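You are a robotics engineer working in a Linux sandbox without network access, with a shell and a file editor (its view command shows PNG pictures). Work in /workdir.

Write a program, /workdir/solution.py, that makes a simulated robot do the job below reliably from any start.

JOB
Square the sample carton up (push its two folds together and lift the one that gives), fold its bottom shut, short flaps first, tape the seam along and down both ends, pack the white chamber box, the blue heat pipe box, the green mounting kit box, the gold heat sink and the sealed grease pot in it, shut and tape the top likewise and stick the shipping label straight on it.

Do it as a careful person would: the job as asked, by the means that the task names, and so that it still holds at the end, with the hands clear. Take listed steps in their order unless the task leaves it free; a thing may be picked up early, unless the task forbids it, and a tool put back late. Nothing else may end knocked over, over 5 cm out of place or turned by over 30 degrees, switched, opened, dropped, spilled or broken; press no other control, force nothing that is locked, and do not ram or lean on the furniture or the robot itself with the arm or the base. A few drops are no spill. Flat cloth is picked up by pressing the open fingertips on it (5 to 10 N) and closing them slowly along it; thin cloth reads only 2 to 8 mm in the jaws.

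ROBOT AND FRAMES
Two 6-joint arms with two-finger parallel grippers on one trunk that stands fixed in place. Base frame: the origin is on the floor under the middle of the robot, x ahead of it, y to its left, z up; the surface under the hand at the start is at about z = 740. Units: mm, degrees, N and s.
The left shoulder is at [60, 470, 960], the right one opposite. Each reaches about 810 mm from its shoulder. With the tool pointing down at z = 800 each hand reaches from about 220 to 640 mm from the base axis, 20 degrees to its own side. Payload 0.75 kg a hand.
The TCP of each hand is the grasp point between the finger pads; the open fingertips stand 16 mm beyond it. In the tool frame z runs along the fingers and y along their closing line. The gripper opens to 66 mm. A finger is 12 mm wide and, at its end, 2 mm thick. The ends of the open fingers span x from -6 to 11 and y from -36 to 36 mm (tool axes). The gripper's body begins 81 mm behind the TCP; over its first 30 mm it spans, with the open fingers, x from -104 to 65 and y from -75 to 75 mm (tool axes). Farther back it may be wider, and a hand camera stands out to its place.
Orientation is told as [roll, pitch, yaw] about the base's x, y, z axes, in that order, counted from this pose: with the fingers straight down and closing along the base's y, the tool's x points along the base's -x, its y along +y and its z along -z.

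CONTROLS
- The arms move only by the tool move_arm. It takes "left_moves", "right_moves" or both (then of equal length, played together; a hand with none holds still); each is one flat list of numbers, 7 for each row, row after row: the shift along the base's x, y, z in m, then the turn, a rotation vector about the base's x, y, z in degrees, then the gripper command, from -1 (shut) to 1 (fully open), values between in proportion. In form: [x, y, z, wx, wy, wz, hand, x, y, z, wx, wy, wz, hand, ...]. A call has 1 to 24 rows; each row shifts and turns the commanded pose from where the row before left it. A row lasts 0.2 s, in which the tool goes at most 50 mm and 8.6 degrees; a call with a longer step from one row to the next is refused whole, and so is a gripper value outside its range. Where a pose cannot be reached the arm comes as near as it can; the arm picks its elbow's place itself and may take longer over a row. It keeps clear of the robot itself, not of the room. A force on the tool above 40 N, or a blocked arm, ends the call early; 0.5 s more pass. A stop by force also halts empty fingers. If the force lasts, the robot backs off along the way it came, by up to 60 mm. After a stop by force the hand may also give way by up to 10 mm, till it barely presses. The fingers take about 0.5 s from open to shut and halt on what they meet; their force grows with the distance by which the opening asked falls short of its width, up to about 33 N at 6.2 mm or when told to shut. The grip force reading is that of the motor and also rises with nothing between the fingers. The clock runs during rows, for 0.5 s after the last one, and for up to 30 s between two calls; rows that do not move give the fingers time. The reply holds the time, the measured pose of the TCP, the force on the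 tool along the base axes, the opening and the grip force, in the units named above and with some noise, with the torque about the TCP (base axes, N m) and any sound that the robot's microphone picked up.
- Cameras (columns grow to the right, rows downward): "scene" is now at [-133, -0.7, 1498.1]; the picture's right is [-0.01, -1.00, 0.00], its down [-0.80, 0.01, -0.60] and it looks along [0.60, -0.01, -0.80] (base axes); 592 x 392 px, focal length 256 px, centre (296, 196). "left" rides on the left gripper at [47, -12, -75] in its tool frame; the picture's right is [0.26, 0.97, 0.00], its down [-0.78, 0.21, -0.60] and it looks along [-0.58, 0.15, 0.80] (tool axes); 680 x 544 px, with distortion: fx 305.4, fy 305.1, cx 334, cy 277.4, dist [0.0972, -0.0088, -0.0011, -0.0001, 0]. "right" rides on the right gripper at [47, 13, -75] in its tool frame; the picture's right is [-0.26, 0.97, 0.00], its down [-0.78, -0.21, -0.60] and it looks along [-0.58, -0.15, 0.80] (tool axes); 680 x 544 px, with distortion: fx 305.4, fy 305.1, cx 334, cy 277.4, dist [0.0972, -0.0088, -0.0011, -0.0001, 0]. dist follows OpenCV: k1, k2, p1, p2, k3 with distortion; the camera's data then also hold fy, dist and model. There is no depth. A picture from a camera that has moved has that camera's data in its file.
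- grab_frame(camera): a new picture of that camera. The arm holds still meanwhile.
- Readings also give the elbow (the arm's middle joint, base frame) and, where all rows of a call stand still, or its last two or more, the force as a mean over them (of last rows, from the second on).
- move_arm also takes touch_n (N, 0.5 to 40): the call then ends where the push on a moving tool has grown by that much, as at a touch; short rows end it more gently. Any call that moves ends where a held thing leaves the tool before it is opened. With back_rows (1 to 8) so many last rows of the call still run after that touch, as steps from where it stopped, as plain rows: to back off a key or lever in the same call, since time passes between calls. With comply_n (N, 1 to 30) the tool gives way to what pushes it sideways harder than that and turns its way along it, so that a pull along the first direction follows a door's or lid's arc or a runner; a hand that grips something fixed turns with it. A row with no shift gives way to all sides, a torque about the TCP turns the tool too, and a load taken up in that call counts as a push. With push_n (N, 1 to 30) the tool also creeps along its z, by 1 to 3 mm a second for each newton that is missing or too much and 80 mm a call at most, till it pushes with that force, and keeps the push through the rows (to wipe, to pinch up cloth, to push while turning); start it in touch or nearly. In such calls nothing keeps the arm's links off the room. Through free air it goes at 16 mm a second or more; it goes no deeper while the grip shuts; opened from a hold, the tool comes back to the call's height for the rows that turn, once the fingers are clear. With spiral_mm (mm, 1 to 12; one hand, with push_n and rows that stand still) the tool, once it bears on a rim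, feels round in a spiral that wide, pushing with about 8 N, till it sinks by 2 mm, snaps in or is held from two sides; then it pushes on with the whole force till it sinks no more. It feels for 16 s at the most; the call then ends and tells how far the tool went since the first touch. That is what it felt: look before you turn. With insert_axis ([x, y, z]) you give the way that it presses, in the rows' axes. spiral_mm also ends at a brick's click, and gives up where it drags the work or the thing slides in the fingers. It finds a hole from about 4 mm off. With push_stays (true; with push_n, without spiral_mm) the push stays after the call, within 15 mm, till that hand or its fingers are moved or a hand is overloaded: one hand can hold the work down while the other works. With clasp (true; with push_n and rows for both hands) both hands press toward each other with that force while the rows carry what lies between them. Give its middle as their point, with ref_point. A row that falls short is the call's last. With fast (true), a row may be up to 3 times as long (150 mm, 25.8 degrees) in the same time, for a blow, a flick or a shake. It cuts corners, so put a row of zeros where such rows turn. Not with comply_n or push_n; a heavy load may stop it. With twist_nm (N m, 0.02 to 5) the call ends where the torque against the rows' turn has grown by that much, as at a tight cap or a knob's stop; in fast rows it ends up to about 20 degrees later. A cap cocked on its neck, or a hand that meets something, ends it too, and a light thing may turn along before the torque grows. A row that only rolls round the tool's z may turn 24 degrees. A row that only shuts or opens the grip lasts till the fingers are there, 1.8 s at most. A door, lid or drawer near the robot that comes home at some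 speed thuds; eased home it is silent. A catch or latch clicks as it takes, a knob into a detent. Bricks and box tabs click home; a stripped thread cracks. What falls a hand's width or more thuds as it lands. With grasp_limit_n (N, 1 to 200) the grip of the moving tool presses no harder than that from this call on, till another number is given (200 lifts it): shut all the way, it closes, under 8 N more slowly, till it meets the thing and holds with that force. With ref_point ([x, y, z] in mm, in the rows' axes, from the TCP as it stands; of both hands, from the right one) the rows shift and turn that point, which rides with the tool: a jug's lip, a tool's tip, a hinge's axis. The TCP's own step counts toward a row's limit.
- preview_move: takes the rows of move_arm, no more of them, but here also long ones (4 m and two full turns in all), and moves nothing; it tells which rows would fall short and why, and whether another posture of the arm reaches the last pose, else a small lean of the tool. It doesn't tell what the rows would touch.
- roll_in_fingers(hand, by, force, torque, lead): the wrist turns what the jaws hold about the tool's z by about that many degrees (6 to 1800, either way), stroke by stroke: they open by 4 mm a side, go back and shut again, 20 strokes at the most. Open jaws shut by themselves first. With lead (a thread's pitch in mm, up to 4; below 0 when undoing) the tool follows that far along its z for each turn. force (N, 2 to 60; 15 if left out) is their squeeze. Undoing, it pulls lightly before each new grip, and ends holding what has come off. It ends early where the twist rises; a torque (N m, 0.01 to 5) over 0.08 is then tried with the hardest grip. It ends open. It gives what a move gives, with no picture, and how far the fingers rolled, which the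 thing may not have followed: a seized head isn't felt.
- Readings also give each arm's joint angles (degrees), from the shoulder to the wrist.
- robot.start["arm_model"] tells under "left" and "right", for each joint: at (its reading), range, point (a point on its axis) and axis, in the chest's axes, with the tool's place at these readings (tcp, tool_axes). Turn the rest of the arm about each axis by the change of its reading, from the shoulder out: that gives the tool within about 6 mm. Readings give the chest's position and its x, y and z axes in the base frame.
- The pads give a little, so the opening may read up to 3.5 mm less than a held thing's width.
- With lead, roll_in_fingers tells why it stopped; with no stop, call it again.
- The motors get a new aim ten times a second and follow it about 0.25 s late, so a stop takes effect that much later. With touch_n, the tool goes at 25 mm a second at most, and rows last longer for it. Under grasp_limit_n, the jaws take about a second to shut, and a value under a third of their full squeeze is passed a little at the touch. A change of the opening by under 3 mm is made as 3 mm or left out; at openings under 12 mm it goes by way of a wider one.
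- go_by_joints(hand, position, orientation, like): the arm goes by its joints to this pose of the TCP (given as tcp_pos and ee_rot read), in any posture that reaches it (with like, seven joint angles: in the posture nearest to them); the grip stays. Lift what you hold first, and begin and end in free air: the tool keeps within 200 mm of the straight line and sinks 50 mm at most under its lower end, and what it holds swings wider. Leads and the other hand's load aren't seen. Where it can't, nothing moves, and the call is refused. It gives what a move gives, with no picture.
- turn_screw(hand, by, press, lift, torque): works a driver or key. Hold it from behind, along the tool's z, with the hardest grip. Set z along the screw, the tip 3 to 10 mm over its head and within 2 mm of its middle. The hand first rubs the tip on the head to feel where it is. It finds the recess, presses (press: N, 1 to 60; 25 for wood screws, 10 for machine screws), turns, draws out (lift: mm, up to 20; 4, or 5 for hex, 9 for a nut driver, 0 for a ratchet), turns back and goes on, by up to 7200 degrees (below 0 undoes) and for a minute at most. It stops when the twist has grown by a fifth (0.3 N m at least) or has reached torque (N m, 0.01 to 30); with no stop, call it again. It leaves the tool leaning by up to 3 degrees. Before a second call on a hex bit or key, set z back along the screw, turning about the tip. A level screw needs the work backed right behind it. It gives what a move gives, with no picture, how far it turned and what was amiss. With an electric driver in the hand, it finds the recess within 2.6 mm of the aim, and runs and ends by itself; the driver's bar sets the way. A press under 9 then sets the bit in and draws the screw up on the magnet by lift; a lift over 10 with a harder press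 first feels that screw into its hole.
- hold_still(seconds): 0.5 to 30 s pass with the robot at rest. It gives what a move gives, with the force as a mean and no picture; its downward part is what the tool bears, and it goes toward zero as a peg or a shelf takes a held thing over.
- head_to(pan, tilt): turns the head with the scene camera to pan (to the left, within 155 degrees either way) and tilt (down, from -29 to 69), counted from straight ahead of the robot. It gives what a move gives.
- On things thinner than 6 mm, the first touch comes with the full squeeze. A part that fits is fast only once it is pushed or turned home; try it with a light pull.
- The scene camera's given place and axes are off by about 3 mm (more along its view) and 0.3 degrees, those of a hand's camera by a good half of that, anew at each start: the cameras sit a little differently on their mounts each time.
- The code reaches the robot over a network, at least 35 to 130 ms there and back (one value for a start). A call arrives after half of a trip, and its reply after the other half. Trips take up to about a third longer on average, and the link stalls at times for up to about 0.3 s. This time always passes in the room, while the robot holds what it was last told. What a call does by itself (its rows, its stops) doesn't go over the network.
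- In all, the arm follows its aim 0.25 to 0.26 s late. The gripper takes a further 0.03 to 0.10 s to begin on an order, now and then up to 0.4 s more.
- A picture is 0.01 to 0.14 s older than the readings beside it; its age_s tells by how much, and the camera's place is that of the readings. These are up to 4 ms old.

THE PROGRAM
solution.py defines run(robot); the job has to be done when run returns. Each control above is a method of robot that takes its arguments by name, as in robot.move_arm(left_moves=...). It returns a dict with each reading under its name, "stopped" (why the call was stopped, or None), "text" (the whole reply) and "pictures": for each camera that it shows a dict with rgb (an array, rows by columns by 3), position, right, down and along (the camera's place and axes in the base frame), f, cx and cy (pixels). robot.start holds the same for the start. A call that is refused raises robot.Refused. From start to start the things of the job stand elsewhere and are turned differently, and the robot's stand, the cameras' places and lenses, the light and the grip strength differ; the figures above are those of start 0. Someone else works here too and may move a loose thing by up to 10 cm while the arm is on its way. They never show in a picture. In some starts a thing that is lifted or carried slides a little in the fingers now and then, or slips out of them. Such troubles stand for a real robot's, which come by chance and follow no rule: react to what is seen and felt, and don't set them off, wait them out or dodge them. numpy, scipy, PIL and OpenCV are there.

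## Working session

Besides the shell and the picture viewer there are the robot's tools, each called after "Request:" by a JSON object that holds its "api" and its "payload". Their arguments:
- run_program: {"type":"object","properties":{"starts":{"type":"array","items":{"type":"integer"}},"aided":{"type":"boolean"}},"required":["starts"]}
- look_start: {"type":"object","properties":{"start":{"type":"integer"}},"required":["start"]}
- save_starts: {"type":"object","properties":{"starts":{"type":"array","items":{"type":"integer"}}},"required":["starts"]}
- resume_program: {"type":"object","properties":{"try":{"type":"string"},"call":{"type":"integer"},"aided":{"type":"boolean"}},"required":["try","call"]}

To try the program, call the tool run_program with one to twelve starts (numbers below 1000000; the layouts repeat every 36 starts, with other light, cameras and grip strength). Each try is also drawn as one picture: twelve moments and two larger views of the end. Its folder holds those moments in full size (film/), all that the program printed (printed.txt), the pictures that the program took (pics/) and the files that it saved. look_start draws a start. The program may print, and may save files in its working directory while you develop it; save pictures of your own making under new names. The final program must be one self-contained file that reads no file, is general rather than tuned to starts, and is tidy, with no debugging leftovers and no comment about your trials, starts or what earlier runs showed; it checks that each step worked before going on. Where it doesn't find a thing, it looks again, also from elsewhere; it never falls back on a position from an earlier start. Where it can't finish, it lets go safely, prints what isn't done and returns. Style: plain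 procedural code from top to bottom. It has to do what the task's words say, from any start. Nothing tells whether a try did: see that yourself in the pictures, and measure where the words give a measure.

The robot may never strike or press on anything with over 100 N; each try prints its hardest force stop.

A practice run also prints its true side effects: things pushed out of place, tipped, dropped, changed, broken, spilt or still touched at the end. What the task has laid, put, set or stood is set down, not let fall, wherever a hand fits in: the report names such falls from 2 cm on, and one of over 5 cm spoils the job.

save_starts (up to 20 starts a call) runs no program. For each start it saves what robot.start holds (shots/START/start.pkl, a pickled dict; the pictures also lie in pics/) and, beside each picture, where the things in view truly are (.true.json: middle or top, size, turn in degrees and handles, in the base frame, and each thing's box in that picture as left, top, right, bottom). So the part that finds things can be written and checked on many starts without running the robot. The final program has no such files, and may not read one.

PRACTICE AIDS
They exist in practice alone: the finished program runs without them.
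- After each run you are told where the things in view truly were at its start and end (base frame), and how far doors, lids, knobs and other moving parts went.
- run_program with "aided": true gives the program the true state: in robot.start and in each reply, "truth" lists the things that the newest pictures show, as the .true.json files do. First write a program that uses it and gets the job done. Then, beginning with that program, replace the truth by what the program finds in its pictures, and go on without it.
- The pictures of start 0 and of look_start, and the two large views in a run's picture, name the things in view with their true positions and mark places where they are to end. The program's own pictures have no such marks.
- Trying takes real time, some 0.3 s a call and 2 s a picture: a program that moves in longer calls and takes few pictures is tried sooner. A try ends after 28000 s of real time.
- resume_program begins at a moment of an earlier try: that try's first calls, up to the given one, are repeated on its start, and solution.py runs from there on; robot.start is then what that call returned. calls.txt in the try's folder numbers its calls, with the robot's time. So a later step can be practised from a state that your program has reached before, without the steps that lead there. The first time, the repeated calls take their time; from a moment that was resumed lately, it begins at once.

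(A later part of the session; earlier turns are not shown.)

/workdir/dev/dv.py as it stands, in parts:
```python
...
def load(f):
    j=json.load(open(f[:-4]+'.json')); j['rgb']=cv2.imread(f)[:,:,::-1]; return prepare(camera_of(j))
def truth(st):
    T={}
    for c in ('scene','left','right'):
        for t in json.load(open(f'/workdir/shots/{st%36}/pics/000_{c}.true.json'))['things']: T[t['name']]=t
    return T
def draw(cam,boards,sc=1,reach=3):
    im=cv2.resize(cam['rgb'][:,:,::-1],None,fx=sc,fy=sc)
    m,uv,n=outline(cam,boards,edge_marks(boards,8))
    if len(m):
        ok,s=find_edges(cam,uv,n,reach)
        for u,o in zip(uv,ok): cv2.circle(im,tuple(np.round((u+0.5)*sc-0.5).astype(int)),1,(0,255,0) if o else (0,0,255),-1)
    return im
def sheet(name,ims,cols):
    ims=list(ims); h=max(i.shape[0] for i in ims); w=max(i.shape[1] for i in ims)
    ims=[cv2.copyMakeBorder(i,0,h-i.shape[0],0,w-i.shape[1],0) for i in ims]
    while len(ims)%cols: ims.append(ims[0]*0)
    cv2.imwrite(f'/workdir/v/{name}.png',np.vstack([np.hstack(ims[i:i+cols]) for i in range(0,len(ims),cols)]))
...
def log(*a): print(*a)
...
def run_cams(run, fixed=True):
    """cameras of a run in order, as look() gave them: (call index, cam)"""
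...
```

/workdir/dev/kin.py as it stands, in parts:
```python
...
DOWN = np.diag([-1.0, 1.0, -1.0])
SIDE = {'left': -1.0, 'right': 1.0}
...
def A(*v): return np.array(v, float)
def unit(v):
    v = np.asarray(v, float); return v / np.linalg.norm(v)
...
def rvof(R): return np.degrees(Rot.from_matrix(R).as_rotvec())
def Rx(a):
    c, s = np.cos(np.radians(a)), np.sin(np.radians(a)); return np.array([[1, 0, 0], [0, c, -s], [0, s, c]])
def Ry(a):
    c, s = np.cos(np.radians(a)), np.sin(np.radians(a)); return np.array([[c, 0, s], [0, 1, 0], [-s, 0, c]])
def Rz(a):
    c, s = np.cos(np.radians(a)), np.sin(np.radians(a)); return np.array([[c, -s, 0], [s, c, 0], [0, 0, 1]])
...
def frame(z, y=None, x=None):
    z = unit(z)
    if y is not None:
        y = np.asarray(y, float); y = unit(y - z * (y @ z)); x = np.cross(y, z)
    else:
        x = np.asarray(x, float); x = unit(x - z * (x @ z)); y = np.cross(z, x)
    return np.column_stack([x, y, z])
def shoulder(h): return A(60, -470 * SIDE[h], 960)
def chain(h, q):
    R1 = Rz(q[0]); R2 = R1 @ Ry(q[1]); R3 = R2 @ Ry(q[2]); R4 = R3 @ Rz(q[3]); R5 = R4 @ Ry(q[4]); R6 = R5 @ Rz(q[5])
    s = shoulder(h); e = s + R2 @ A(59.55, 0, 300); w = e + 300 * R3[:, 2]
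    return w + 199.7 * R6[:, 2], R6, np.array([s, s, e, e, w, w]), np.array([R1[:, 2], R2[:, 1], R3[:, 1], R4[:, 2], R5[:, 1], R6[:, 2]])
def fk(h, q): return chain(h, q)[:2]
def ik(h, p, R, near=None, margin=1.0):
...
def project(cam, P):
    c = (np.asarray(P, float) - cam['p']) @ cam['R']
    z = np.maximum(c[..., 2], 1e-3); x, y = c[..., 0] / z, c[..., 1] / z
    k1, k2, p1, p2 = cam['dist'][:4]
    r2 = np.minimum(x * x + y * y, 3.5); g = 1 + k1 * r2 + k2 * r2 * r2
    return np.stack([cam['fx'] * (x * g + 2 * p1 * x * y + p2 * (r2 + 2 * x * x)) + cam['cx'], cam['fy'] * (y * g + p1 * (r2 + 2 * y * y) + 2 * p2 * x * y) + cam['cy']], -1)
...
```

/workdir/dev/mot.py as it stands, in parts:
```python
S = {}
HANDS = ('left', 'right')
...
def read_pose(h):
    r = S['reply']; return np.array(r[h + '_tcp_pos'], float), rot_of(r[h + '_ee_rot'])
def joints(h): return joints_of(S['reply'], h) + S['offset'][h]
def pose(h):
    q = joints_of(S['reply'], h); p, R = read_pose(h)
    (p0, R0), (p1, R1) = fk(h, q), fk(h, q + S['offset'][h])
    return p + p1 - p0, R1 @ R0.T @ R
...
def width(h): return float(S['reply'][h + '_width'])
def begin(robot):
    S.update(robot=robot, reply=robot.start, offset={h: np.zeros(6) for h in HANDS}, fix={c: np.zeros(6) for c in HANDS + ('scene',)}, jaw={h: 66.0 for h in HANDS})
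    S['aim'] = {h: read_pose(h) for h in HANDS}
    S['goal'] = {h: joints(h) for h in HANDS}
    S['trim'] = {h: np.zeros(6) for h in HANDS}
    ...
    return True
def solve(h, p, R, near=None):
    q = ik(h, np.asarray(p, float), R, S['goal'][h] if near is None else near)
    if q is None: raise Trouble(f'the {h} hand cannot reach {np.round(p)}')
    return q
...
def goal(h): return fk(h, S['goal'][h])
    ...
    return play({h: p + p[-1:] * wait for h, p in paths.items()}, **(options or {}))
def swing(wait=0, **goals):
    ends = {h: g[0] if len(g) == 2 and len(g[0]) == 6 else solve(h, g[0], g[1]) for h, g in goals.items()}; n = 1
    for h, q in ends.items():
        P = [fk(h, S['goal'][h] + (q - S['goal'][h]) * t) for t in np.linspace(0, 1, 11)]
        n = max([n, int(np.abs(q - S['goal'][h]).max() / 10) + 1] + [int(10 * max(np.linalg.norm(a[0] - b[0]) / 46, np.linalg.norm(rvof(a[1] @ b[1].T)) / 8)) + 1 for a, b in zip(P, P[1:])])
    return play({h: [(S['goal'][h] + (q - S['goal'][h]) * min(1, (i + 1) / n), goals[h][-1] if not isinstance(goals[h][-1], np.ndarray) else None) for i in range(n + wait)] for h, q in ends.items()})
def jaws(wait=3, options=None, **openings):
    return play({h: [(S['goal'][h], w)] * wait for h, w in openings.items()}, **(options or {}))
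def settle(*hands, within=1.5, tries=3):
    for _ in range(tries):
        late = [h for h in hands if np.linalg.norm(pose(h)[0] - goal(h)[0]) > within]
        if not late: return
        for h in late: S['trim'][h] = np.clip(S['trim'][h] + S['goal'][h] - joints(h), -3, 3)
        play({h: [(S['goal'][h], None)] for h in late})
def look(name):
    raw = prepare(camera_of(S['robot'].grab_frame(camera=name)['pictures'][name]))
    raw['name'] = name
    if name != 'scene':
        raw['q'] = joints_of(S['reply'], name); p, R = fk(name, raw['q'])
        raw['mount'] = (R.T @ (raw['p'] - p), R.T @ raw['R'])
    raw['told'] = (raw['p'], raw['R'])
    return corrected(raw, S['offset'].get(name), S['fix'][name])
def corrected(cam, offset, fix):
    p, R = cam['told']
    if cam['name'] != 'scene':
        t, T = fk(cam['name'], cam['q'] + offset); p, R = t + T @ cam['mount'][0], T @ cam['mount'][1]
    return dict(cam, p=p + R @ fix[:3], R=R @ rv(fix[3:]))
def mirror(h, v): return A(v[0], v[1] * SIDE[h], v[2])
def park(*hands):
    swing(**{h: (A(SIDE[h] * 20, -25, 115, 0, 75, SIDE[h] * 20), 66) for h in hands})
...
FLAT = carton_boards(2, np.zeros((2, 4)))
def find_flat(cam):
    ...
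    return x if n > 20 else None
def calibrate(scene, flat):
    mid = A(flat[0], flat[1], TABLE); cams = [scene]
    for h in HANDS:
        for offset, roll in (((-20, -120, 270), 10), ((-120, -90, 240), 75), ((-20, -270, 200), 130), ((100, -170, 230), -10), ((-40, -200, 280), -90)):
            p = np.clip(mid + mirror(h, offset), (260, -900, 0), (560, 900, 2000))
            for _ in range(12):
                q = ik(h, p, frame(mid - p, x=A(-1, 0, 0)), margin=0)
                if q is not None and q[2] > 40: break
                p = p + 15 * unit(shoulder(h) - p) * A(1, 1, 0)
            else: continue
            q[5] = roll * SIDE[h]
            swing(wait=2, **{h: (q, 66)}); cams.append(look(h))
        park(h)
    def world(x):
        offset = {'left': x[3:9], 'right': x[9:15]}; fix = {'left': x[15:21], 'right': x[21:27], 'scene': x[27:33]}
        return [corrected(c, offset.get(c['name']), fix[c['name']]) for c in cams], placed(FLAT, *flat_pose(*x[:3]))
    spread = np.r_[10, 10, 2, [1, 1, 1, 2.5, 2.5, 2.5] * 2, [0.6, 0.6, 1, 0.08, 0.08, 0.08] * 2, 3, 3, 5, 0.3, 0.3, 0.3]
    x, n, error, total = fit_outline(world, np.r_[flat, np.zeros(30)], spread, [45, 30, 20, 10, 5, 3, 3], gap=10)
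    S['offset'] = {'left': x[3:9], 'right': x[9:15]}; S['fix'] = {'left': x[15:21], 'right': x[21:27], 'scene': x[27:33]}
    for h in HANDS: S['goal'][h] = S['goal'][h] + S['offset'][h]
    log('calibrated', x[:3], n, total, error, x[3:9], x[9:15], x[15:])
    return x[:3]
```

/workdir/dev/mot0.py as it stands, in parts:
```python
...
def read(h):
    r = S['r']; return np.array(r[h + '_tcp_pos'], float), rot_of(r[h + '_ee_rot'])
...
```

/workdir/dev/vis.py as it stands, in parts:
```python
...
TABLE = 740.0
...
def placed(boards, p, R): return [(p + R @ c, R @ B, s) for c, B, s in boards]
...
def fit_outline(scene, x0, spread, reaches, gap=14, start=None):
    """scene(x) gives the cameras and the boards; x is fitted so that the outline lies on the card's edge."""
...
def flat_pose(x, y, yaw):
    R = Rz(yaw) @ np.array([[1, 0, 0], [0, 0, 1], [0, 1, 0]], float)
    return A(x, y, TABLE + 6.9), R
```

```bash
cd /workdir; cat dev/vis.py dev/devx.py dev/dv.py dev/e3.py dev/mont.py
```

```text
from scipy.ndimage import map_coordinates
TABLE = 740.0
LONG, WIDE, CARD, FLAP = 240.0, 170.0, 3.9, 86.3
HALF = (50.7, 46.8, 50.7, 46.8)
def carton_boards(angle, flaps):
    """Walls and flaps as (middle, axes, half sizes). Carton frame: x along the first long wall, z from bottom to top."""
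    u = A(np.cos(np.radians(angle)), np.sin(np.radians(angle)), 0)
    ex, ez = A(1, 0, 0), A(0, 0, 1)
    boards = []
    lift = CARD * max(0.0, u[0]) / 2
    for i, (along, mid, length) in enumerate(((ex, -u * WIDE / 2 - A(0, lift, 0), LONG), (u, ex * LONG / 2 - A(0, lift, 0), WIDE), (-ex, u * WIDE / 2 + A(0, lift, 0), LONG), (-u, -ex * LONG / 2 + A(0, lift, 0), WIDE))):
        inward = np.cross(ez, along)
        boards.append((mid, np.column_stack([along, inward, ez]), A(length / 2 + (0 if angle < 30 else CARD / 2), CARD / 2, HALF[i])))
        for end, sign in enumerate((-1, 1)):
            a = np.radians(flaps[end][i]); out = sign * ez * np.cos(a) + inward * np.sin(a)
            boards.append((mid + sign * ez * HALF[i] + out * FLAP / 2, np.column_stack([along, np.cross(out, along), out]), A(length / 2 - CARD, CARD / 2, FLAP / 2)))
    return boards
def placed(boards, p, R): return [(p + R @ c, R @ B, s) for c, B, s in boards]
def edge_marks(boards, gap):
    marks = []
    for i, (c, B, s) in enumerate(boards):
        for k in range(3):
            if s[k] < 5: continue
            n = max(2, int(2 * s[k] / gap))
            for a in (-1, 1):
                for b in (-1, 1):
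                    v = np.zeros((n, 5)); v[:, 0] = i; v[:, 1] = k
                    v[:, 2 + k] = (np.arange(n) + 0.5) / n * 2 - 1; v[:, 2 + (k + 1) % 3] = a; v[:, 2 + (k + 2) % 3] = b
                    marks.append(v)
    return np.vstack(marks)
def mark_points(boards, marks):
    C, B, H = (np.array(v) for v in zip(*boards)); i = marks[:, 0].astype(int)
    return C[i] + np.einsum('nij,nj->ni', B[i], H[i] * marks[:, 2:]), B[i, :, marks[:, 1].astype(int)]
def first_hit(boards, origin, D):
    C, B, H = (np.array(v) for v in zip(*boards))
    o = np.einsum('bij,bi->bj', B, origin - C)[:, None]; d = np.einsum('bij,ni->bnj', B, D); d[np.abs(d) < 1e-9] = 1e-9
    t1, t2 = (-H[:, None] - o) / d, (H[:, None] - o) / d
    lo, hi = np.minimum(t1, t2).max(2), np.maximum(t1, t2).min(2)
    lo = np.where((lo <= hi) & (lo > 0), lo, np.inf)
    return lo.min(0), lo.argmin(0)
def prepare(cam):
    f = cv2.GaussianBlur(cam['rgb'].astype(np.float32), (0, 0), 0.7)
    r, b, light = f[..., 0], f[..., 2], f.max(2)
    grey = (light > 90) & (light < 248) & (r < 1.45 * b) & (b < 1.3 * r)
    cast = np.median(r[grey] / b[grey]) if grey.sum() > 100 else 1.1
    cam['warm'] = r - cast * b
    cam['share'] = cam['warm'] / (r + 12)
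    cam['light'] = light
    cam['dark'] = 0.3 * np.percentile(light, 90)
    return cam
def outline(cam, boards, marks):
    P, T = mark_points(boards, marks); D = P - cam['p']; far = np.linalg.norm(D, axis=1, keepdims=True)
    uv = project(cam, P); h, w = cam['light'].shape
    keep = (uv[:, 0] > 3) & (uv[:, 0] < w - 4) & (uv[:, 1] > 3) & (uv[:, 1] < h - 4) & (D @ cam['R'][:, 2] > 0.45 * far[:, 0])
    P, T, D, far, uv, marks = P[keep], T[keep], D[keep], far[keep], uv[keep], marks[keep]
    N = np.cross(D / far, T); size = np.linalg.norm(N, axis=1, keepdims=True); N = N / np.maximum(size, 1e-6)
    hit = [np.isfinite(first_hit(boards, cam['p'], D + N * s)[0]) for s in (0.25, -0.25, 6, -6)]
    N = N * np.where(hit[0], -1, 1)[:, None]
    keep = (hit[0] != hit[1]) & np.where(hit[0], ~hit[3], ~hit[2]) & (size[:, 0] > 0.25)
    t = project(cam, P + T) - uv; n = np.column_stack([t[:, 1], -t[:, 0]]); n /= np.linalg.norm(n, axis=1, keepdims=True) + 1e-9
    n *= np.sign(((project(cam, P + N) - uv) * n).sum(1))[:, None]
    return marks[keep], uv[keep], n[keep]
def find_edges(cam, uv, n, reach):
    s = np.arange(-reach - 4, reach + 4.1, 0.5); at = uv[:, None] + n[:, None] * s[:, None]
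    warm, share, light = (map_coordinates(cam[k], [at[..., 1], at[..., 0]], order=1, mode='constant', cval=0) for k in ('warm', 'share', 'light'))
    m = len(s); i = np.arange(8, m - 8)
    good = (share[:, i - 5] > 0.22) & (share[:, i - 8] > 0.22) & (share[:, i + 7] < 0.6 * share[:, i - 6]) & (share[:, i + 7] < 0.25) & (light[:, i + 7] > cam['dark']) & (warm[:, i - 5] > 12)
    drop = warm[:, i - 2] - warm[:, i + 2]
    score = np.where(good, drop * (1 - 0.3 * np.abs(s[i]) / reach), 0)
    k = np.clip(score.argmax(1), 1, len(i) - 2); row = np.arange(len(uv))
    a, b, c = drop[row, k - 1], drop[row, k], drop[row, k + 1]
    ok = (score[row, k] > 4) & (b >= a) & (b >= c)
    return ok, s[i][k] + 0.25 * (a - c) / np.minimum(a - 2 * b + c, -1e-6)
def fit_outline(scene, x0, spread, reaches, gap=14, start=None):
    """scene(x) gives the cameras and the boards; x is fitted so that the outline lies on the card's edge."""
    x = np.array(x0 if start is None else start, float); spread = np.asarray(spread, float)
    marks = edge_marks(scene(x)[1], gap)
    for reach in reaches:
        cams, boards = scene(x); found = []; total = 0
        for cam in cams:
            m, uv, n = outline(cam, boards, marks); total += len(m)
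            ok, s = find_edges(cam, uv, n, reach) if len(m) else (np.zeros(0, bool), np.zeros(0))
            found.append((m[ok], (uv + n * s[:, None])[ok], n[ok]))
        def miss(x):
            cams, boards = scene(x)
            return np.concatenate([((project(cam, mark_points(boards, m)[0]) - uv) * n).sum(1) for cam, (m, uv, n) in zip(cams, found)])
        e = miss(x)
        if len(e) < 8: return x, 0, 9.0, total
        J = np.column_stack([(miss(x + d) - e) / 0.01 for d in np.diag(spread) * 0.01]); step = np.zeros(len(x)); soft = max(0.6, reach / 4)
        for _ in range(6):
            w = 1 / (1 + ((e + J @ step) / soft) ** 2) / (2 * soft) ** 2
            step = np.linalg.solve(J.T @ (J * w[:, None]) + np.eye(len(x)), -J.T @ (w * e) - (x - x0) / spread)
        x = x + step * spread
    e = miss(x)
    return x, int((np.abs(e) < 1.5).sum()), float(np.median(np.abs(e))), total
def flat_pose(x, y, yaw):
    R = Rz(yaw) @ np.array([[1, 0, 0], [0, 0, 1], [0, 1, 0]], float)
    return A(x, y, TABLE + 6.9), R
np.set_printoptions(suppress=True, linewidth=220, precision=1)
CALLS = []
def log(*a): print('[%d]' % (len(CALLS) + S.get('call0', 0)), *[np.round(v, 2).tolist() if isinstance(v, np.ndarray) else round(v, 2) if isinstance(v, float) else v for v in a], flush=True)
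class Spy:
    def __init__(s, robot): s.r = robot; s.start = robot.start; s.Refused = robot.Refused
    def __getattr__(s, name):
        def call(**kw):
            r = getattr(s.r, name)(**kw)
            if 'truth' in r: S['truth'] = {t['name']: t for t in r['truth']}
            if name != 'preview_move':
                CALLS.append((name, {k: v for k, v in kw.items()}, {k: v for k, v in r.items() if k not in ('pictures', 'text')}, pickle.loads(pickle.dumps({k: S.get(k) for k in ('aim', 'goal', 'trim', 'offset', 'fix')}))))
                if r['stopped']: log('STOP', r['stopped'])
                extra = [l for l in r['text'].splitlines() if not any(l.startswith(k) for k in ('time_s', 'left_', 'right_', 'chest', 'head pan', 'left joints', 'right joints', 'taken'))]
                if extra and not r['stopped']: log('TEXT', ' | '.join(extra)[:300])
            return r
        return call
def start_no(): return int(os.getcwd().split('start')[-1].split('_')[0])
def show(tag, *hands):
    for h in hands:
        p, R = pose(h); g, G = goal(h)
        log(tag, h[0], 'p', p.round(0), 'err', (p - g).round(1), rvof(R @ G.T).round(1), 'F', force(h), 'w', width(h), 'q', joints(h).round(0))
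def carton_truth(tag=''):
    T = S.get('truth', {}); c = T.get('sample carton')
    log(tag, 'carton', (c['centre'], c['yaw'], c['tilt']) if c else None, {n[14:].replace(' flap', '').replace('bottom', 'b').replace('top', 't'): t['now'] for n, t in T.items() if 'now' in t})
def checkpoint(name):
    n = len(CALLS) + S.get('call0', 0)
    pickle.dump({**{k: v for k, v in S.items() if k != 'robot'}, 'call0': n}, open(f'ck_{name}.pkl', 'wb')); log('CHECKPOINT', name, os.path.basename(os.getcwd()), n)
def restore(robot, run, name):
    S.update(pickle.load(open(f'/workdir/runs/{run}/ck_{name}.pkl', 'rb'))); S['robot'] = robot
def run(robot):
    watchdog(WATCH)
    try: main(Spy(robot))
    except Trouble as e: log('TROUBLE', e); traceback.print_exc(file=sys.stdout)
    finally: pickle.dump(CALLS, open('calls.pkl', 'wb'))
import json,glob,re,sys
for f in ('kin','vis'): exec(open(f'/workdir/dev/{f}.py').read())
def load(f):
    j=json.load(open(f[:-4]+'.json')); j['rgb']=cv2.imread(f)[:,:,::-1]; return prepare(camera_of(j))
def truth(st):
    T={}
    for c in ('scene','left','right'):
        for t in json.load(open(f'/workdir/shots/{st%36}/pics/000_{c}.true.json'))['things']: T[t['name']]=t
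    return T
def draw(cam,boards,sc=1,reach=3):
    im=cv2.resize(cam['rgb'][:,:,::-1],None,fx=sc,fy=sc)
    m,uv,n=outline(cam,boards,edge_marks(boards,8))
    if len(m):
        ok,s=find_edges(cam,uv,n,reach)
        for u,o in zip(uv,ok): cv2.circle(im,tuple(np.round((u+0.5)*sc-0.5).astype(int)),1,(0,255,0) if o else (0,0,255),-1)
    return im
def sheet(name,ims,cols):
    ims=list(ims); h=max(i.shape[0] for i in ims); w=max(i.shape[1] for i in ims)
    ims=[cv2.copyMakeBorder(i,0,h-i.shape[0],0,w-i.shape[1],0) for i in ims]
    while len(ims)%cols: ims.append(ims[0]*0)
    cv2.imwrite(f'/workdir/v/{name}.png',np.vstack([np.hstack(ims[i:i+cols]) for i in range(0,len(ims),cols)]))
np.set_printoptions(suppress=True,linewidth=200,precision=2)
exec(open('/workdir/dev/mot.py').read())
def log(*a): print(*a)
def calls(run): return pickle.load(open(f'/workdir/runs/{run}/calls.pkl','rb'))
def run_cams(run, fixed=True):
    """cameras of a run in order, as look() gave them: (call index, cam)"""
    fs=[f for f in sorted(glob.glob(f'/workdir/runs/{run}/pics/*.png')) if not f.split('/')[-1].startswith('000')]
    C=calls(run); out=[]; last=None
    n=sum(c[0]=='grab_frame' for c in C); fs=fs[len(fs)-n:]
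    for i,(name,kw,r,st) in enumerate(C):
        if name!='grab_frame': last=r; continue
        f=fs[len(out)]; h=kw['camera']; assert h in f.split('/')[-1]
        raw=load(f); raw['name']=h; raw['file']=f; raw['truth']={t['name']:t for t in r.get('truth',[])}; raw['reply']=last; raw['state']=st
        if h!='scene' and last is not None:
            raw['q']=joints_of(last,h); p,R=fk(h,raw['q']); raw['mount']=(R.T@(raw['p']-p),R.T@raw['R'])
        raw['told']=(raw['p'],raw['R'])
        out.append(corrected(raw,st['offset'].get(h),st['fix'][h]) if fixed and (h=='scene' or last is not None) else raw)
    return out
WATCH = 600
def main(robot):
    begin(robot); park(*HANDS); S['reply'] = robot.head_to(pan=0, tilt=52)
    cam = look('scene'); flat = find_flat(cam); log('flat', flat)
    flat = calibrate(cam, flat); checkpoint('cal')
    rng = np.random.default_rng(start_no())
    for k in range(40):
        G = {}
        for h in HANDS:
            for _ in range(300):
                p = mirror(h, A(rng.uniform(280, 520), rng.uniform(-500, -200), rng.uniform(900, 1100))) if k % 2 == 0 else goal(h)[0] + rng.normal(0, 15, 3)
                R = rv(rng.normal(0, 25, 3)) @ Rz(SIDE[h] * 40) @ DOWN if k % 2 == 0 else goal(h)[1]
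                q = ik(h, p, R, margin=10)
                if q is not None and q[2] > 40 and 20 < q[4] < 100 and p[2] > 890: G[h] = (p, R); break
        if G and k % 2: go(**G)
        elif G: swing(**G)
        if k % 8 == 0: S['reply'] = robot.hold_still(seconds=2)
    park(*HANDS)
    # views of the gripper
    swing(left=(A(380, 60, 1000), frame([0, -1, 0], x=[0, 0, -1]), 66), right=(A(420, -220, 900), DOWN, 66)); look('left')
    swing(right=(A(420, -220, 900), Rz(90) @ DOWN, 66)); look('left')
    jaws(right=0, wait=5); show('shut', 'right'); look('left'); look('right')
    jaws(right=30, wait=5); show('30', 'right')
    park('left')
    p = A(flat[0], flat[1] - 100, 800); go(right=(p, Rz(90) @ DOWN, 0)); show('above', 'right'); settle('right'); show('settled', 'right')
    go(right=(p - A(0, 0, 60), Rz(90) @ DOWN), step=4, options={'touch_n': 4}); show('touch', 'right'); print(S['reply']['text'])
    jaws(right=0); show('still', 'right')
    go(right=(p, Rz(90) @ DOWN)); show('up', 'right')
    go(right=(p + A(0, 0, 100), Rz(90) @ DOWN)); show('up', 'right')
import sys,cv2,numpy as np,glob,os
# usage: mont.py out cols scale files...
out,cols,sc=sys.argv[1],int(sys.argv[2]),float(sys.argv[3])
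ims=[]
for f in sys.argv[4:]:
    rot=f.endswith('@'); f=f.rstrip('@')
    im=cv2.imread(f)
    if rot: im=im[::-1,::-1].copy()
    im=cv2.resize(im,None,fx=sc,fy=sc,interpolation=cv2.INTER_CUBIC if sc>1 else cv2.INTER_AREA)
    cv2.putText(im,os.path.basename(f)[:-4],(3,14),0,0.5,(0,255,0),1); ims.append(im)
h=max(i.shape[0] for i in ims); w=max(i.shape[1] for i in ims)
ims=[cv2.copyMakeBorder(i,0,h-i.shape[0],0,w-i.shape[1],0) for i in ims]
while len(ims)%cols: ims.append(np.zeros_like(ims[0]))
cv2.imwrite(out,np.vstack([np.hstack(ims[i:i+cols]) for i in range(0,len(ims),cols)]))
```

View /workdir/start0/pics/000_scene.png

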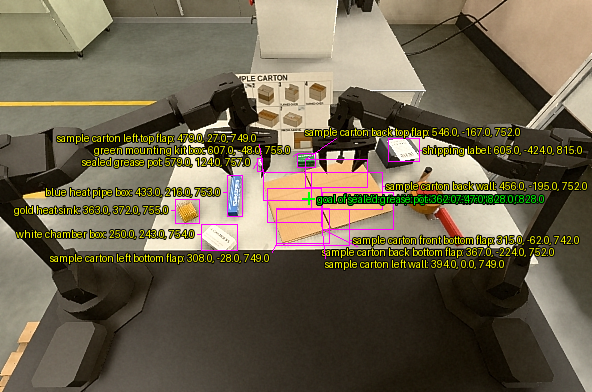

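```bash
cd /workdir; ls v runs; python3 -c "
import json
for t in json.load(open('shots/0/pics/000_scene.true.json'))['things']: print(t)
"; nproc; free -g
```

```text
runs:
002_start1
004_start0
005_start0
005_start5
006_start0
006_start1
006_start5

v:
a.png
m.png
m0.png
m5.png
{'name': 'sample carton', 'centre': [404.0, -34.0, 742.0], 'size': [240.0, 101.0, 4.0], 'yaw': -72.0, 'tilt': 0, 'foot_top_z': [740.0, 743.0]}
{'name': 'white chamber box', 'centre': [250.0, 243.0, 754.0], 'size': [100.0, 56.0, 28.0], 'yaw': -126.0, 'tilt': 0, 'foot_top_z': [740.0, 768.0], 'box': [201, 224, 237, 250]}
{'name': 'sample carton inside', 'top': [362.0, -47.0, 828.0], 'size': [228.0, 158.0], 'yaw': -72.0}
{'name': 'blue heat pipe box', 'centre': [433.0, 216.0, 753.0], 'size': [170.0, 34.0, 26.0], 'yaw': -177.0, 'tilt': 0, 'foot_top_z': [740.0, 766.0], 'box': [227, 175, 242, 216]}
{'name': 'green mounting kit box', 'centre': [607.0, -48.0, 755.0], 'size': [70.0, 45.0, 30.0], 'yaw': -88.0, 'tilt': 0, 'foot_top_z': [740.0, 770.0], 'box': [297, 153, 315, 167]}
{'name': 'gold heat sink', 'centre': [363.0, 372.0, 755.0], 'size': [70.0, 50.0, 30.0], 'yaw': -146.0, 'tilt': 0, 'foot_top_z': [740.0, 770.0], 'box': [175, 199, 199, 223]}
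{'name': 'sealed grease pot', 'centre': [579.0, 124.0, 757.0], 'size': [43.0, 43.0, 34.0], 'yaw': -157.0, 'tilt': 0, 'foot_top_z': [740.0, 774.0], 'box': [257, 158, 262, 171]}
{'name': 'shipping label', 'centre': [605.0, -424.0, 815.0], 'size': [76.0, 114.0, 0.0], 'yaw': -77.0, 'tilt': 0, 'foot_top_z': [814.0, 816.0], 'box': [388, 138, 419, 161]}
{'name': 'sample carton front bottom flap', 'centre': [315.0, -62.0, 742.0], 'handles': [[270.0, -36.0, 742.0]], 'moves': 'turns', 'axis': [-0.31, 0.95, 0.0], 'pivot': [356.0, -49.0, 742.0], 'now': 0.0, 'shut_open': [90.0, 0.0], 'box': [276, 209, 349, 245]}
{'name': 'sample carton back bottom flap', 'centre': [367.0, -224.0, 752.0], 'handles': [[346.0, -272.0, 752.0]], 'moves': 'turns', 'axis': [0.31, -0.95, 0.0], 'pivot': [408.0, -211.0, 752.0], 'now': 0.0, 'shut_open': [90.0, 0.0], 'box': [322, 192, 393, 229]}
{'name': 'sample carton left bottom flap', 'centre': [308.0, -28.0, 749.0], 'handles': [[283.0, -64.0, 750.0]], 'moves': 'turns', 'axis': [0.31, -0.95, 0.03], 'pivot': [349.0, -15.0, 749.0], 'now': 0.0, 'shut_open': [90.0, 0.0], 'box': [276, 208, 329, 243]}
{'name': 'sample carton back wall', 'centre': [456.0, -195.0, 752.0], 'moves': 'turns', 'axis': [-0.95, -0.31, 0.0], 'pivot': [493.0, -310.0, 750.0], 'now': 178.0, 'shut_open': [90.0, 0.0], 'box': [311, 172, 382, 209]}
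{'name': 'sample carton left wall', 'centre': [394.0, 0.0, 749.0], 'moves': 'turns', 'axis': [-0.95, -0.31, 0.0], 'pivot': [420.0, -81.0, 750.0], 'now': 2.0, 'shut_open': [90.0, 0.0], 'box': [267, 188, 321, 222]}
{'name': 'sample carton front top flap', 'centre': [494.0, -5.0, 742.0], 'handles': [[527.0, 6.0, 742.0]], 'moves': 'turns', 'axis': [0.31, -0.95, 0.0], 'pivot': [453.0, -18.0, 742.0], 'now': 0.0, 'shut_open': [90.0, 0.0]}
{'name': 'sample carton left top flap', 'centre': [479.0, 27.0, 749.0], 'handles': [[512.0, 38.0, 749.0]], 'moves': 'turns', 'axis': [-0.31, 0.95, -0.03], 'pivot': [438.0, 14.0, 749.0], 'now': 0.0, 'shut_open': [90.0, 0.0], 'box': [263, 172, 311, 200]}
{'name': 'sample carton back top flap', 'centre': [546.0, -167.0, 752.0], 'handles': [[579.0, -156.0, 752.0]], 'moves': 'turns', 'axis': [-0.31, 0.95, 0.0], 'pivot': [505.0, -180.0, 752.0], 'now': 0.0, 'shut_open': [90.0, 0.0], 'box': [305, 159, 367, 187]}
2
               total        used        free      shared  buff/cache   available
Mem:               3           0           3           0           0           3
Swap:              0           0           0
```

```bash
cd /workdir/dev; python3 - <<'E'
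s=open('vis.py').read()
old=s[s.index("    drop = warm[:, i - 2]"):s.index("def fit_outline")]
new='''    a, b, c = (warm[:, i + j - 2] - warm[:, i + j + 2] for j in (-1, 0, 1))
    score = np.where(good & (b >= a) & (b >= c), b * (1 - 0.3 * np.abs(s[i]) / reach), 0)
    at = np.arange(len(uv)), score.argmax(1)
    return score[at] > 4, s[i][at[1]] + 0.25 * (a - c)[at] / np.minimum((a - 2 * b + c)[at], -1e-6)
'''
s=s.replace(old,new)
s=s.replace("R = Rz(yaw) @ np.array([[1, 0, 0], [0, 0, 1], [0, 1, 0]], float)\n    return A(x, y, TABLE + 6.9), R","return A(x, y, TABLE + 6.9), Rz(yaw) @ Rx(90)")
open('vis.py','w').write(s)
s=open('mot.py').read()
old=s[s.index("def begin"):s.index("def solve")]
new='''def weight_torque(h, q):
    p, R, at, axes = chain(h, q); s, e, w = at[0], at[2], at[4]; g = np.zeros(6)
    for last, c, kg in ((1, (s + e) / 2, 0.8), (2, e + 0.35 * (w - e), 0.32), (3, e + 0.85 * (w - e), 0.42), (5, p - R @ A(-10, 0, 125), 0.85), (5, p + R @ S['load'][h][0], S['load'][h][1])):
        g[:last + 1] += (np.cross((c - at[:last + 1]) / 1000, A(0, 0, -9.81 * kg)) * axes[:last + 1]).sum(1)
    return g
def aim_for(h, q, way):
    """The pose to command so that the soft joints come to rest at q after turning the given way."""
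    g = weight_torque(h, q)
    return fk(h, q - S['offset'][h] - A(0, 0.177, 0.05, 0.17, 0.5, 0) * g + way * A(0.22, 0.68 + 0.074 * abs(g[1]), 0.52, 0.3, 0.3, 0.22))
def begin(robot):
    S.update(robot=robot, reply=robot.start, offset={h: np.zeros(6) for h in HANDS}, fix={c: np.zeros(6) for c in HANDS + ('scene',)}, jaw={h: 66.0 for h in HANDS}, load={h: (np.zeros(3), 0) for h in HANDS}, aim={}, goal={}, way={})
    for h in HANDS: resync(h); S['aim'][h] = (read_pose(h)[0] + A(0, 0, 8), DOWN)
def resync(h):
    S['goal'][h] = joints(h); S['way'][h] = np.zeros(6); S['aim'][h] = aim_for(h, S['goal'][h], 0)
def play(paths, **options):
    """paths[h]: list of (true joint angles, jaw opening), one for each row. Tells whether it ran to its end."""
    n = max(len(p) for p in paths.values()); rows = {h: [] for h in paths}; aims = {h: [] for h in paths}
    for i in range(n):
        step = {}
        for h, path in paths.items():
            q, jaw = path[min(i, len(path) - 1)]; d = q - S['goal'][h]
            S['way'][h] = np.where(np.abs(d) > 0.03, np.sign(d), S['way'][h]); S['goal'][h] = q
            if jaw is not None: S['jaw'][h] = jaw
            old, new = S['aim'][h], aim_for(h, q, S['way'][h]); S['aim'][h] = new
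            step[h] = (new[0] - old[0], rvof(new[1] @ old[1].T), old)
        parts = max(1, int(np.ceil(max(max(np.linalg.norm(a) / 49.5, np.linalg.norm(b) / 8.55) for a, b, _ in step.values()))))
        for h, (a, b, old) in step.items():
            rows[h] += [[*(a / parts / 1000), *(b / parts), np.clip(S['jaw'][h] / 33 - 1, -1, 1)]] * parts
    for i in range(0, len(rows[h]), 24):
        S['reply'] = S['robot'].move_arm(**{h + '_moves': [float(v) for row in rows[h][i:i + 24] for v in row] for h in rows}, **options)
        if S['reply']['stopped'] or 'out of reach' in S['reply']['text']:
            for h in paths: resync(h)
            return False
    return True
'''
s=s.replace(old,new)
old=s[s.index("def swing"):s.index("def look")]
new='''def swing(wait=0, **goals):
    """Goes by the joints; a goal is (joint angles, jaw) or (position, rotation, jaw)."""
    ends = {h: g[0] if len(g[0]) == 6 else solve(h, g[0], g[1]) for h, g in goals.items()}; n = 1
    for h, q in ends.items():
        P = [fk(h, S['goal'][h] + (q - S['goal'][h]) * t) for t in np.linspace(0, 1, 11)]
        n = max([n, int(np.abs(q - S['goal'][h]).max() / 10) + 1] + [int(10 * max(np.linalg.norm(a[0] - b[0]) / 45, np.linalg.norm(rvof(a[1] @ b[1].T)) / 7.8)) + 1 for a, b in zip(P, P[1:])])
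    return play({h: [(S['goal'][h] + (q - S['goal'][h]) * min(1, (i + 1) / n), goals[h][-1]) for i in range(n + wait)] for h, q in ends.items()})
def jaws(wait=3, options=None, **openings):
    return play({h: [(S['goal'][h], w)] * wait for h, w in openings.items()}, **(options or {}))
def learn(*hands):
    """In free air, what lies between the goal and the reading is an error of the aim."""
    for h in hands:
        (p, R), (g, G), (a, B) = pose(h), goal(h), S['aim'][h]
        S['aim'][h] = (a + p - g, R @ G.T @ B)
def settle(*hands, within=2.0, tries=2):
    for _ in range(tries):
        late = [h for h in hands if np.linalg.norm(pose(h)[0] - goal(h)[0]) > within]
        if not late: return
        learn(*late); play({h: [(S['goal'][h], None)] for h in late})
'''
s=s.replace(old,new)
old=s[s.index("def calibrate"):]
new='''def view_joints(h, eye, target, roll):
    """Joint angles that put the hand's camera near eye with the target in the clear part of its picture."""
    for _ in range(14):
        z = unit(target - eye); R = frame(z, x=A(-1, 0, 0)); q = ik(h, eye + 75 * z, R, margin=0)
        if q is not None:
            q[5] = roll; R = fk(h, q)[1] @ Ry(20); q = ik(h, eye - R @ A(47, 0, -75), R, q, margin=4)
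        if q is not None and q[2] > 40 and q[4] > 15: return q
        eye = eye + 15 * unit(shoulder(h) - eye) * A(1, 1, 0)
def calibrate(scene, flat):
    mid = A(flat[0], flat[1], TABLE); cams = [scene]
    for h in HANDS:
        for offset, roll in (((-20, -130, 340), 10), ((-130, -110, 300), 70), ((-20, -300, 260), 120), ((110, -200, 290), -10), ((-40, -220, 340), -80)):
            q = view_joints(h, np.clip(mid + mirror(h, offset), (270, -900, 0), (560, 900, 2000)), mid, roll * SIDE[h])
            if q is not None: swing(wait=2, **{h: (q, 66)}); cams.append(look(h))
        park(h)
    def world(x):
        offset = {'left': x[3:9], 'right': x[9:15]}; fix = {'left': x[15:21], 'right': x[21:27], 'scene': x[27:33]}
        return [corrected(c, offset.get(c['name']), fix[c['name']]) for c in cams], placed(FLAT, *flat_pose(*x[:3]))
    spread = np.r_[10, 10, 2, [0.5, 0.5, 0.5, 1.5, 1.5, 1.5] * 2, [0.6, 0.6, 1, 0.08, 0.08, 0.08] * 2, 3, 3, 5, 0.3, 0.3, 0.3]
    x, n, error, total = fit_outline(world, np.r_[flat, np.zeros(30)], spread, [45, 30, 20, 10, 5, 3, 3, 2, 2], gap=10)
    S['offset'] = {'left': x[3:9], 'right': x[9:15]}; S['fix'] = {'left': x[15:21], 'right': x[21:27], 'scene': x[27:33]}
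    for h in HANDS: S['goal'][h] = S['goal'][h] + S['offset'][h]
    log('calibrated', x[:3], n, total, error, x[3:9], x[9:15], x[15:])
    return x[:3]
'''
s=s.replace(old,new)
open('mot.py','w').write(s)
s=open('devx.py').read()
s=s.replace("else v for v in a], flush=True)","else v for v in a], file=LOG, flush=True)").replace("CALLS = []","CALLS = []; LOG = open('log.txt', 'w')").replace("'trim', ","").replace("traceback.print_exc(file=sys.stdout)","traceback.print_exc(file=LOG); print('TROUBLE', e)")
open('devx.py','w').write(s)
E
cat > t.py <<'E'
exec(open('/workdir/dev/dv.py').read())
for run in ('006_start0','006_start1','006_start5'):
    cams=run_cams(run,False)[:11]; st=int(run.split('start')[1])
    flat=find_flat(cams[0]); t=time.time()
    def world(x):
        offset = {'left': x[3:9], 'right': x[9:15]}; fix = {'left': x[15:21], 'right': x[21:27], 'scene': x[27:33]}
        return [corrected(c, offset.get(c['name']), fix[c['name']]) for c in cams], placed(FLAT, *flat_pose(*x[:3]))
    spread = np.r_[10, 10, 2, [0.5, 0.5, 0.5, 1.5, 1.5, 1.5] * 2, [0.6, 0.6, 1, 0.08, 0.08, 0.08] * 2, 3, 3, 5, 0.3, 0.3, 0.3]
    x, n, error, total = fit_outline(world, np.r_[flat, np.zeros(30)], spread, [45, 30, 20, 10, 5, 3, 3, 2, 2], gap=10)
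    c=truth(st)['sample carton']; y=np.radians(c['yaw'])
    print(run,x[:3],c['centre'][0]+85*np.cos(y),c['centre'][1]+85*np.sin(y),c['yaw'],n,total,error,x[3:15],time.time()-t)
# views
cam=cams[6]
for st in range(0,36,5):
    c=truth(st)['sample carton']; y=np.radians(c['yaw']); mid=A(c['centre'][0]+85*np.cos(y),c['centre'][1]+85*np.sin(y),740)
    for h in HANDS:
        cam=cams[1] if h=='left' else cams[6]; o=[]
        for offset, roll in (((-20, -130, 340), 10), ((-130, -110, 300), 70), ((-20, -300, 260), 120), ((110, -200, 290), -10), ((-40, -220, 340), -80)):
            q = view_joints(h, np.clip(mid + mirror(h, offset), (270, -900, 0), (560, 900, 2000)), mid, roll * SIDE[h])
            if q is None: o.append(None); continue
            k=corrected(dict(cam,q=q),np.zeros(6),np.zeros(6)); o.append((project(k,mid).round().astype(int).tolist(), q[3:5].round().astype(int).tolist(),int(fk(h,q)[0][2])))
        print(st,h,o)
E
python3 t.py
```

```text
006_start0 [ 425.29 -113.03  -71.95] 430.26644452187054 -114.83980388508805 -72.0 972 1061 0.2511992868336928 [ 0.69  0.11 -0.1  -1.13  2.05  0.59  1.19 -0.13 -0.06 -1.88  1.17 -0.05] 1.0810096263885498
006_start1 [280.94 -80.69 -90.53] 287.0 -79.0 -90.0 612 958 0.1561605846939604 [ 0.15  0.17 -0.09 -1.38  0.36  0.97  0.54 -0.21  0.46 -2.62  1.34 -1.6 ] 1.0356647968292236
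006_start5 [357.21 -95.25 -97.8 ] 367.64110581056246 -87.36642288951238 -97.0 772 977 0.23228433417247055 [-0.88  0.26 -0.54 -1.36  0.17  0.29  0.35 -0.2   0.46 -1.01  0.83 -1.39] 1.039719581604004
0 left [([316, 183], [-16, 90], 1012), ([317, 183], [-8, 72], 971), ([316, 183], [-109, 42], 932), ([316, 183], [-41, 95], 969), ([315, 183], [3, 69], 1016)]
0 right [([352, 186], [21, 94], 1001), ([351, 186], [25, 54], 969), ([353, 185], [79, 60], 936), ([352, 186], [37, 116], 960), ([353, 185], [11, 74], 1017)]
5 left [([316, 183], [-14, 94], 1007), ([318, 184], [-13, 68], 967), ([316, 183], [-118, 40], 932), ([316, 183], [-40, 97], 966), ([315, 183], [5, 62], 1015)]
5 right [([352, 186], [20, 88], 1002), ([351, 186], [24, 57], 965), ([353, 185], [84, 57], 936), ([352, 186], [36, 113], 959), ([353, 185], [8, 68], 1017)]
10 left [([316, 183], [-12, 90], 1010), ([318, 184], [-19, 75], 963), ([316, 183], [-131, 37], 932), ([316, 183], [-39, 99], 966), ([315, 183], [11, 60], 1014)]
10 right [([352, 186], [20, 85], 1002), ([350, 186], [34, 60], 960), ([353, 185], [74, 63], 937), ([352, 186], [35, 107], 958), ([353, 185], [10, 70], 1017)]
15 left [([316, 183], [-12, 87], 1014), ([318, 184], [-18, 78], 965), ([316, 183], [-134, 35], 931), ([316, 183], [-40, 92], 969), ([315, 183], [13, 62], 1014)]
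15 right [([352, 186], [22, 85], 1001), ([350, 186], [37, 61], 959), ([353, 185], [65, 69], 938), ([352, 186], [33, 109], 957), ([353, 185], [13, 76], 1017)]
20 left [([316, 183], [-11, 87], 1014), ([318, 184], [-20, 79], 964), ([316, 183], [-137, 35], 931), ([316, 183], [-40, 90], 970), ([315, 183], [14, 61], 1013)]
20 right [([352, 186], [22, 85], 1001), ([350, 186], [38, 63], 957), ([353, 185], [63, 71], 938), ([352, 186], [33, 108], 957), ([353, 185], [13, 76], 1017)]
25 left [([316, 183], [-14, 91], 1011), ([317, 184], [-10, 75], 969), ([316, 183], [-121, 38], 932), ([316, 183], [-41, 91], 969), ([315, 183], [7, 64], 1015)]
25 right [([352, 186], [21, 88], 1001), ([351, 186], [28, 56], 966), ([353, 185], [76, 62], 937), ([352, 186], [35, 115], 958), ([353, 185], [12, 72], 1017)]
30 left [([316, 183], [-18, 88], 1012), ([317, 183], [-11, 68], 971), ([316, 183], [-102, 45], 932), ([316, 183], [-40, 95], 968), ([315, 183], [0, 70], 1016)]
30 right [([352, 186], [21, 99], 1002), ([351, 186], [23, 55], 969), ([353, 185], [84, 57], 935), ([352, 186], [38, 107], 961), ([353, 185], [10, 73], 1017)]
35 left [([315, 183], [-12, 85], 1017), ([317, 183], [-15, 73], 971), ([316, 183], [-129, 35], 930), ([315, 183], [-40, 88], 972), ([315, 183], [13, 66], 1013)]
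35 right [([352, 186], [23, 88], 1000), ([351, 186], [38, 61], 960), ([353, 185], [62, 72], 938), ([352, 186], [32, 113], 957), ([353, 185], [15, 80], 1017)]
```

```bash
cd /workdir/dev; cat > t.py <<'E'
exec(open('/workdir/dev/dv.py').read())
for run in ('006_start1','006_start5'):
    cams=run_cams(run,False)[:11]; st=int(run.split('start')[1])
    flat=find_flat(cams[0]); t=time.time(); print(flat)
    def world(x):
        offset = {'left': x[3:9], 'right': x[9:15]}; fix = {'left': x[15:21], 'right': x[21:27], 'scene': x[27:33]}
        return [corrected(c, offset.get(c['name']), fix[c['name']]) for c in cams], placed(FLAT, *flat_pose(*x[:3]))
    spread = np.r_[10, 10, 2, [0.5, 0.5, 0.5, 1.5, 1.5, 1.5] * 2, [0.6, 0.6, 1, 0.08, 0.08, 0.08] * 2, 3, 3, 5, 0.3, 0.3, 0.3]
    x, n, error, total = fit_outline(world, np.r_[flat, np.zeros(30)], spread, [45, 30, 20, 10, 5, 3, 3, 2, 2], gap=10)
    print(x)
    C,B=world(x)
    sheet('m'+str(st),[cv2.resize(draw(c,B),None,fx=0.7,fy=0.7,interpolation=cv2.INTER_AREA) for c in C],4)
E
python3 t.py
```

```text
[296.21 -73.83 -89.91]
[280.94 -80.69 -90.53   0.15   0.17  -0.09  -1.38   0.36   0.97   0.54  -0.21   0.46  -2.62   1.34  -1.6    0.41  -1.26   0.21   0.13   0.05   0.04   0.3   -0.84   0.17   0.09   0.03   0.01   2.21
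   3.28  -0.15  -0.52   0.39   0.22]
[371.04 -89.87 -96.88]
[357.21 -95.25 -97.8   -0.88   0.26  -0.54  -1.36   0.17   0.29   0.35  -0.2    0.46  -1.01   0.83  -1.39  -0.8    0.24   1.39  -0.04  -0.03  -0.01  -0.34  -0.11   2.8   -0.07  -0.08  -0.06   1.03
   3.88  -6.55  -0.39   0.3    0.28]
```

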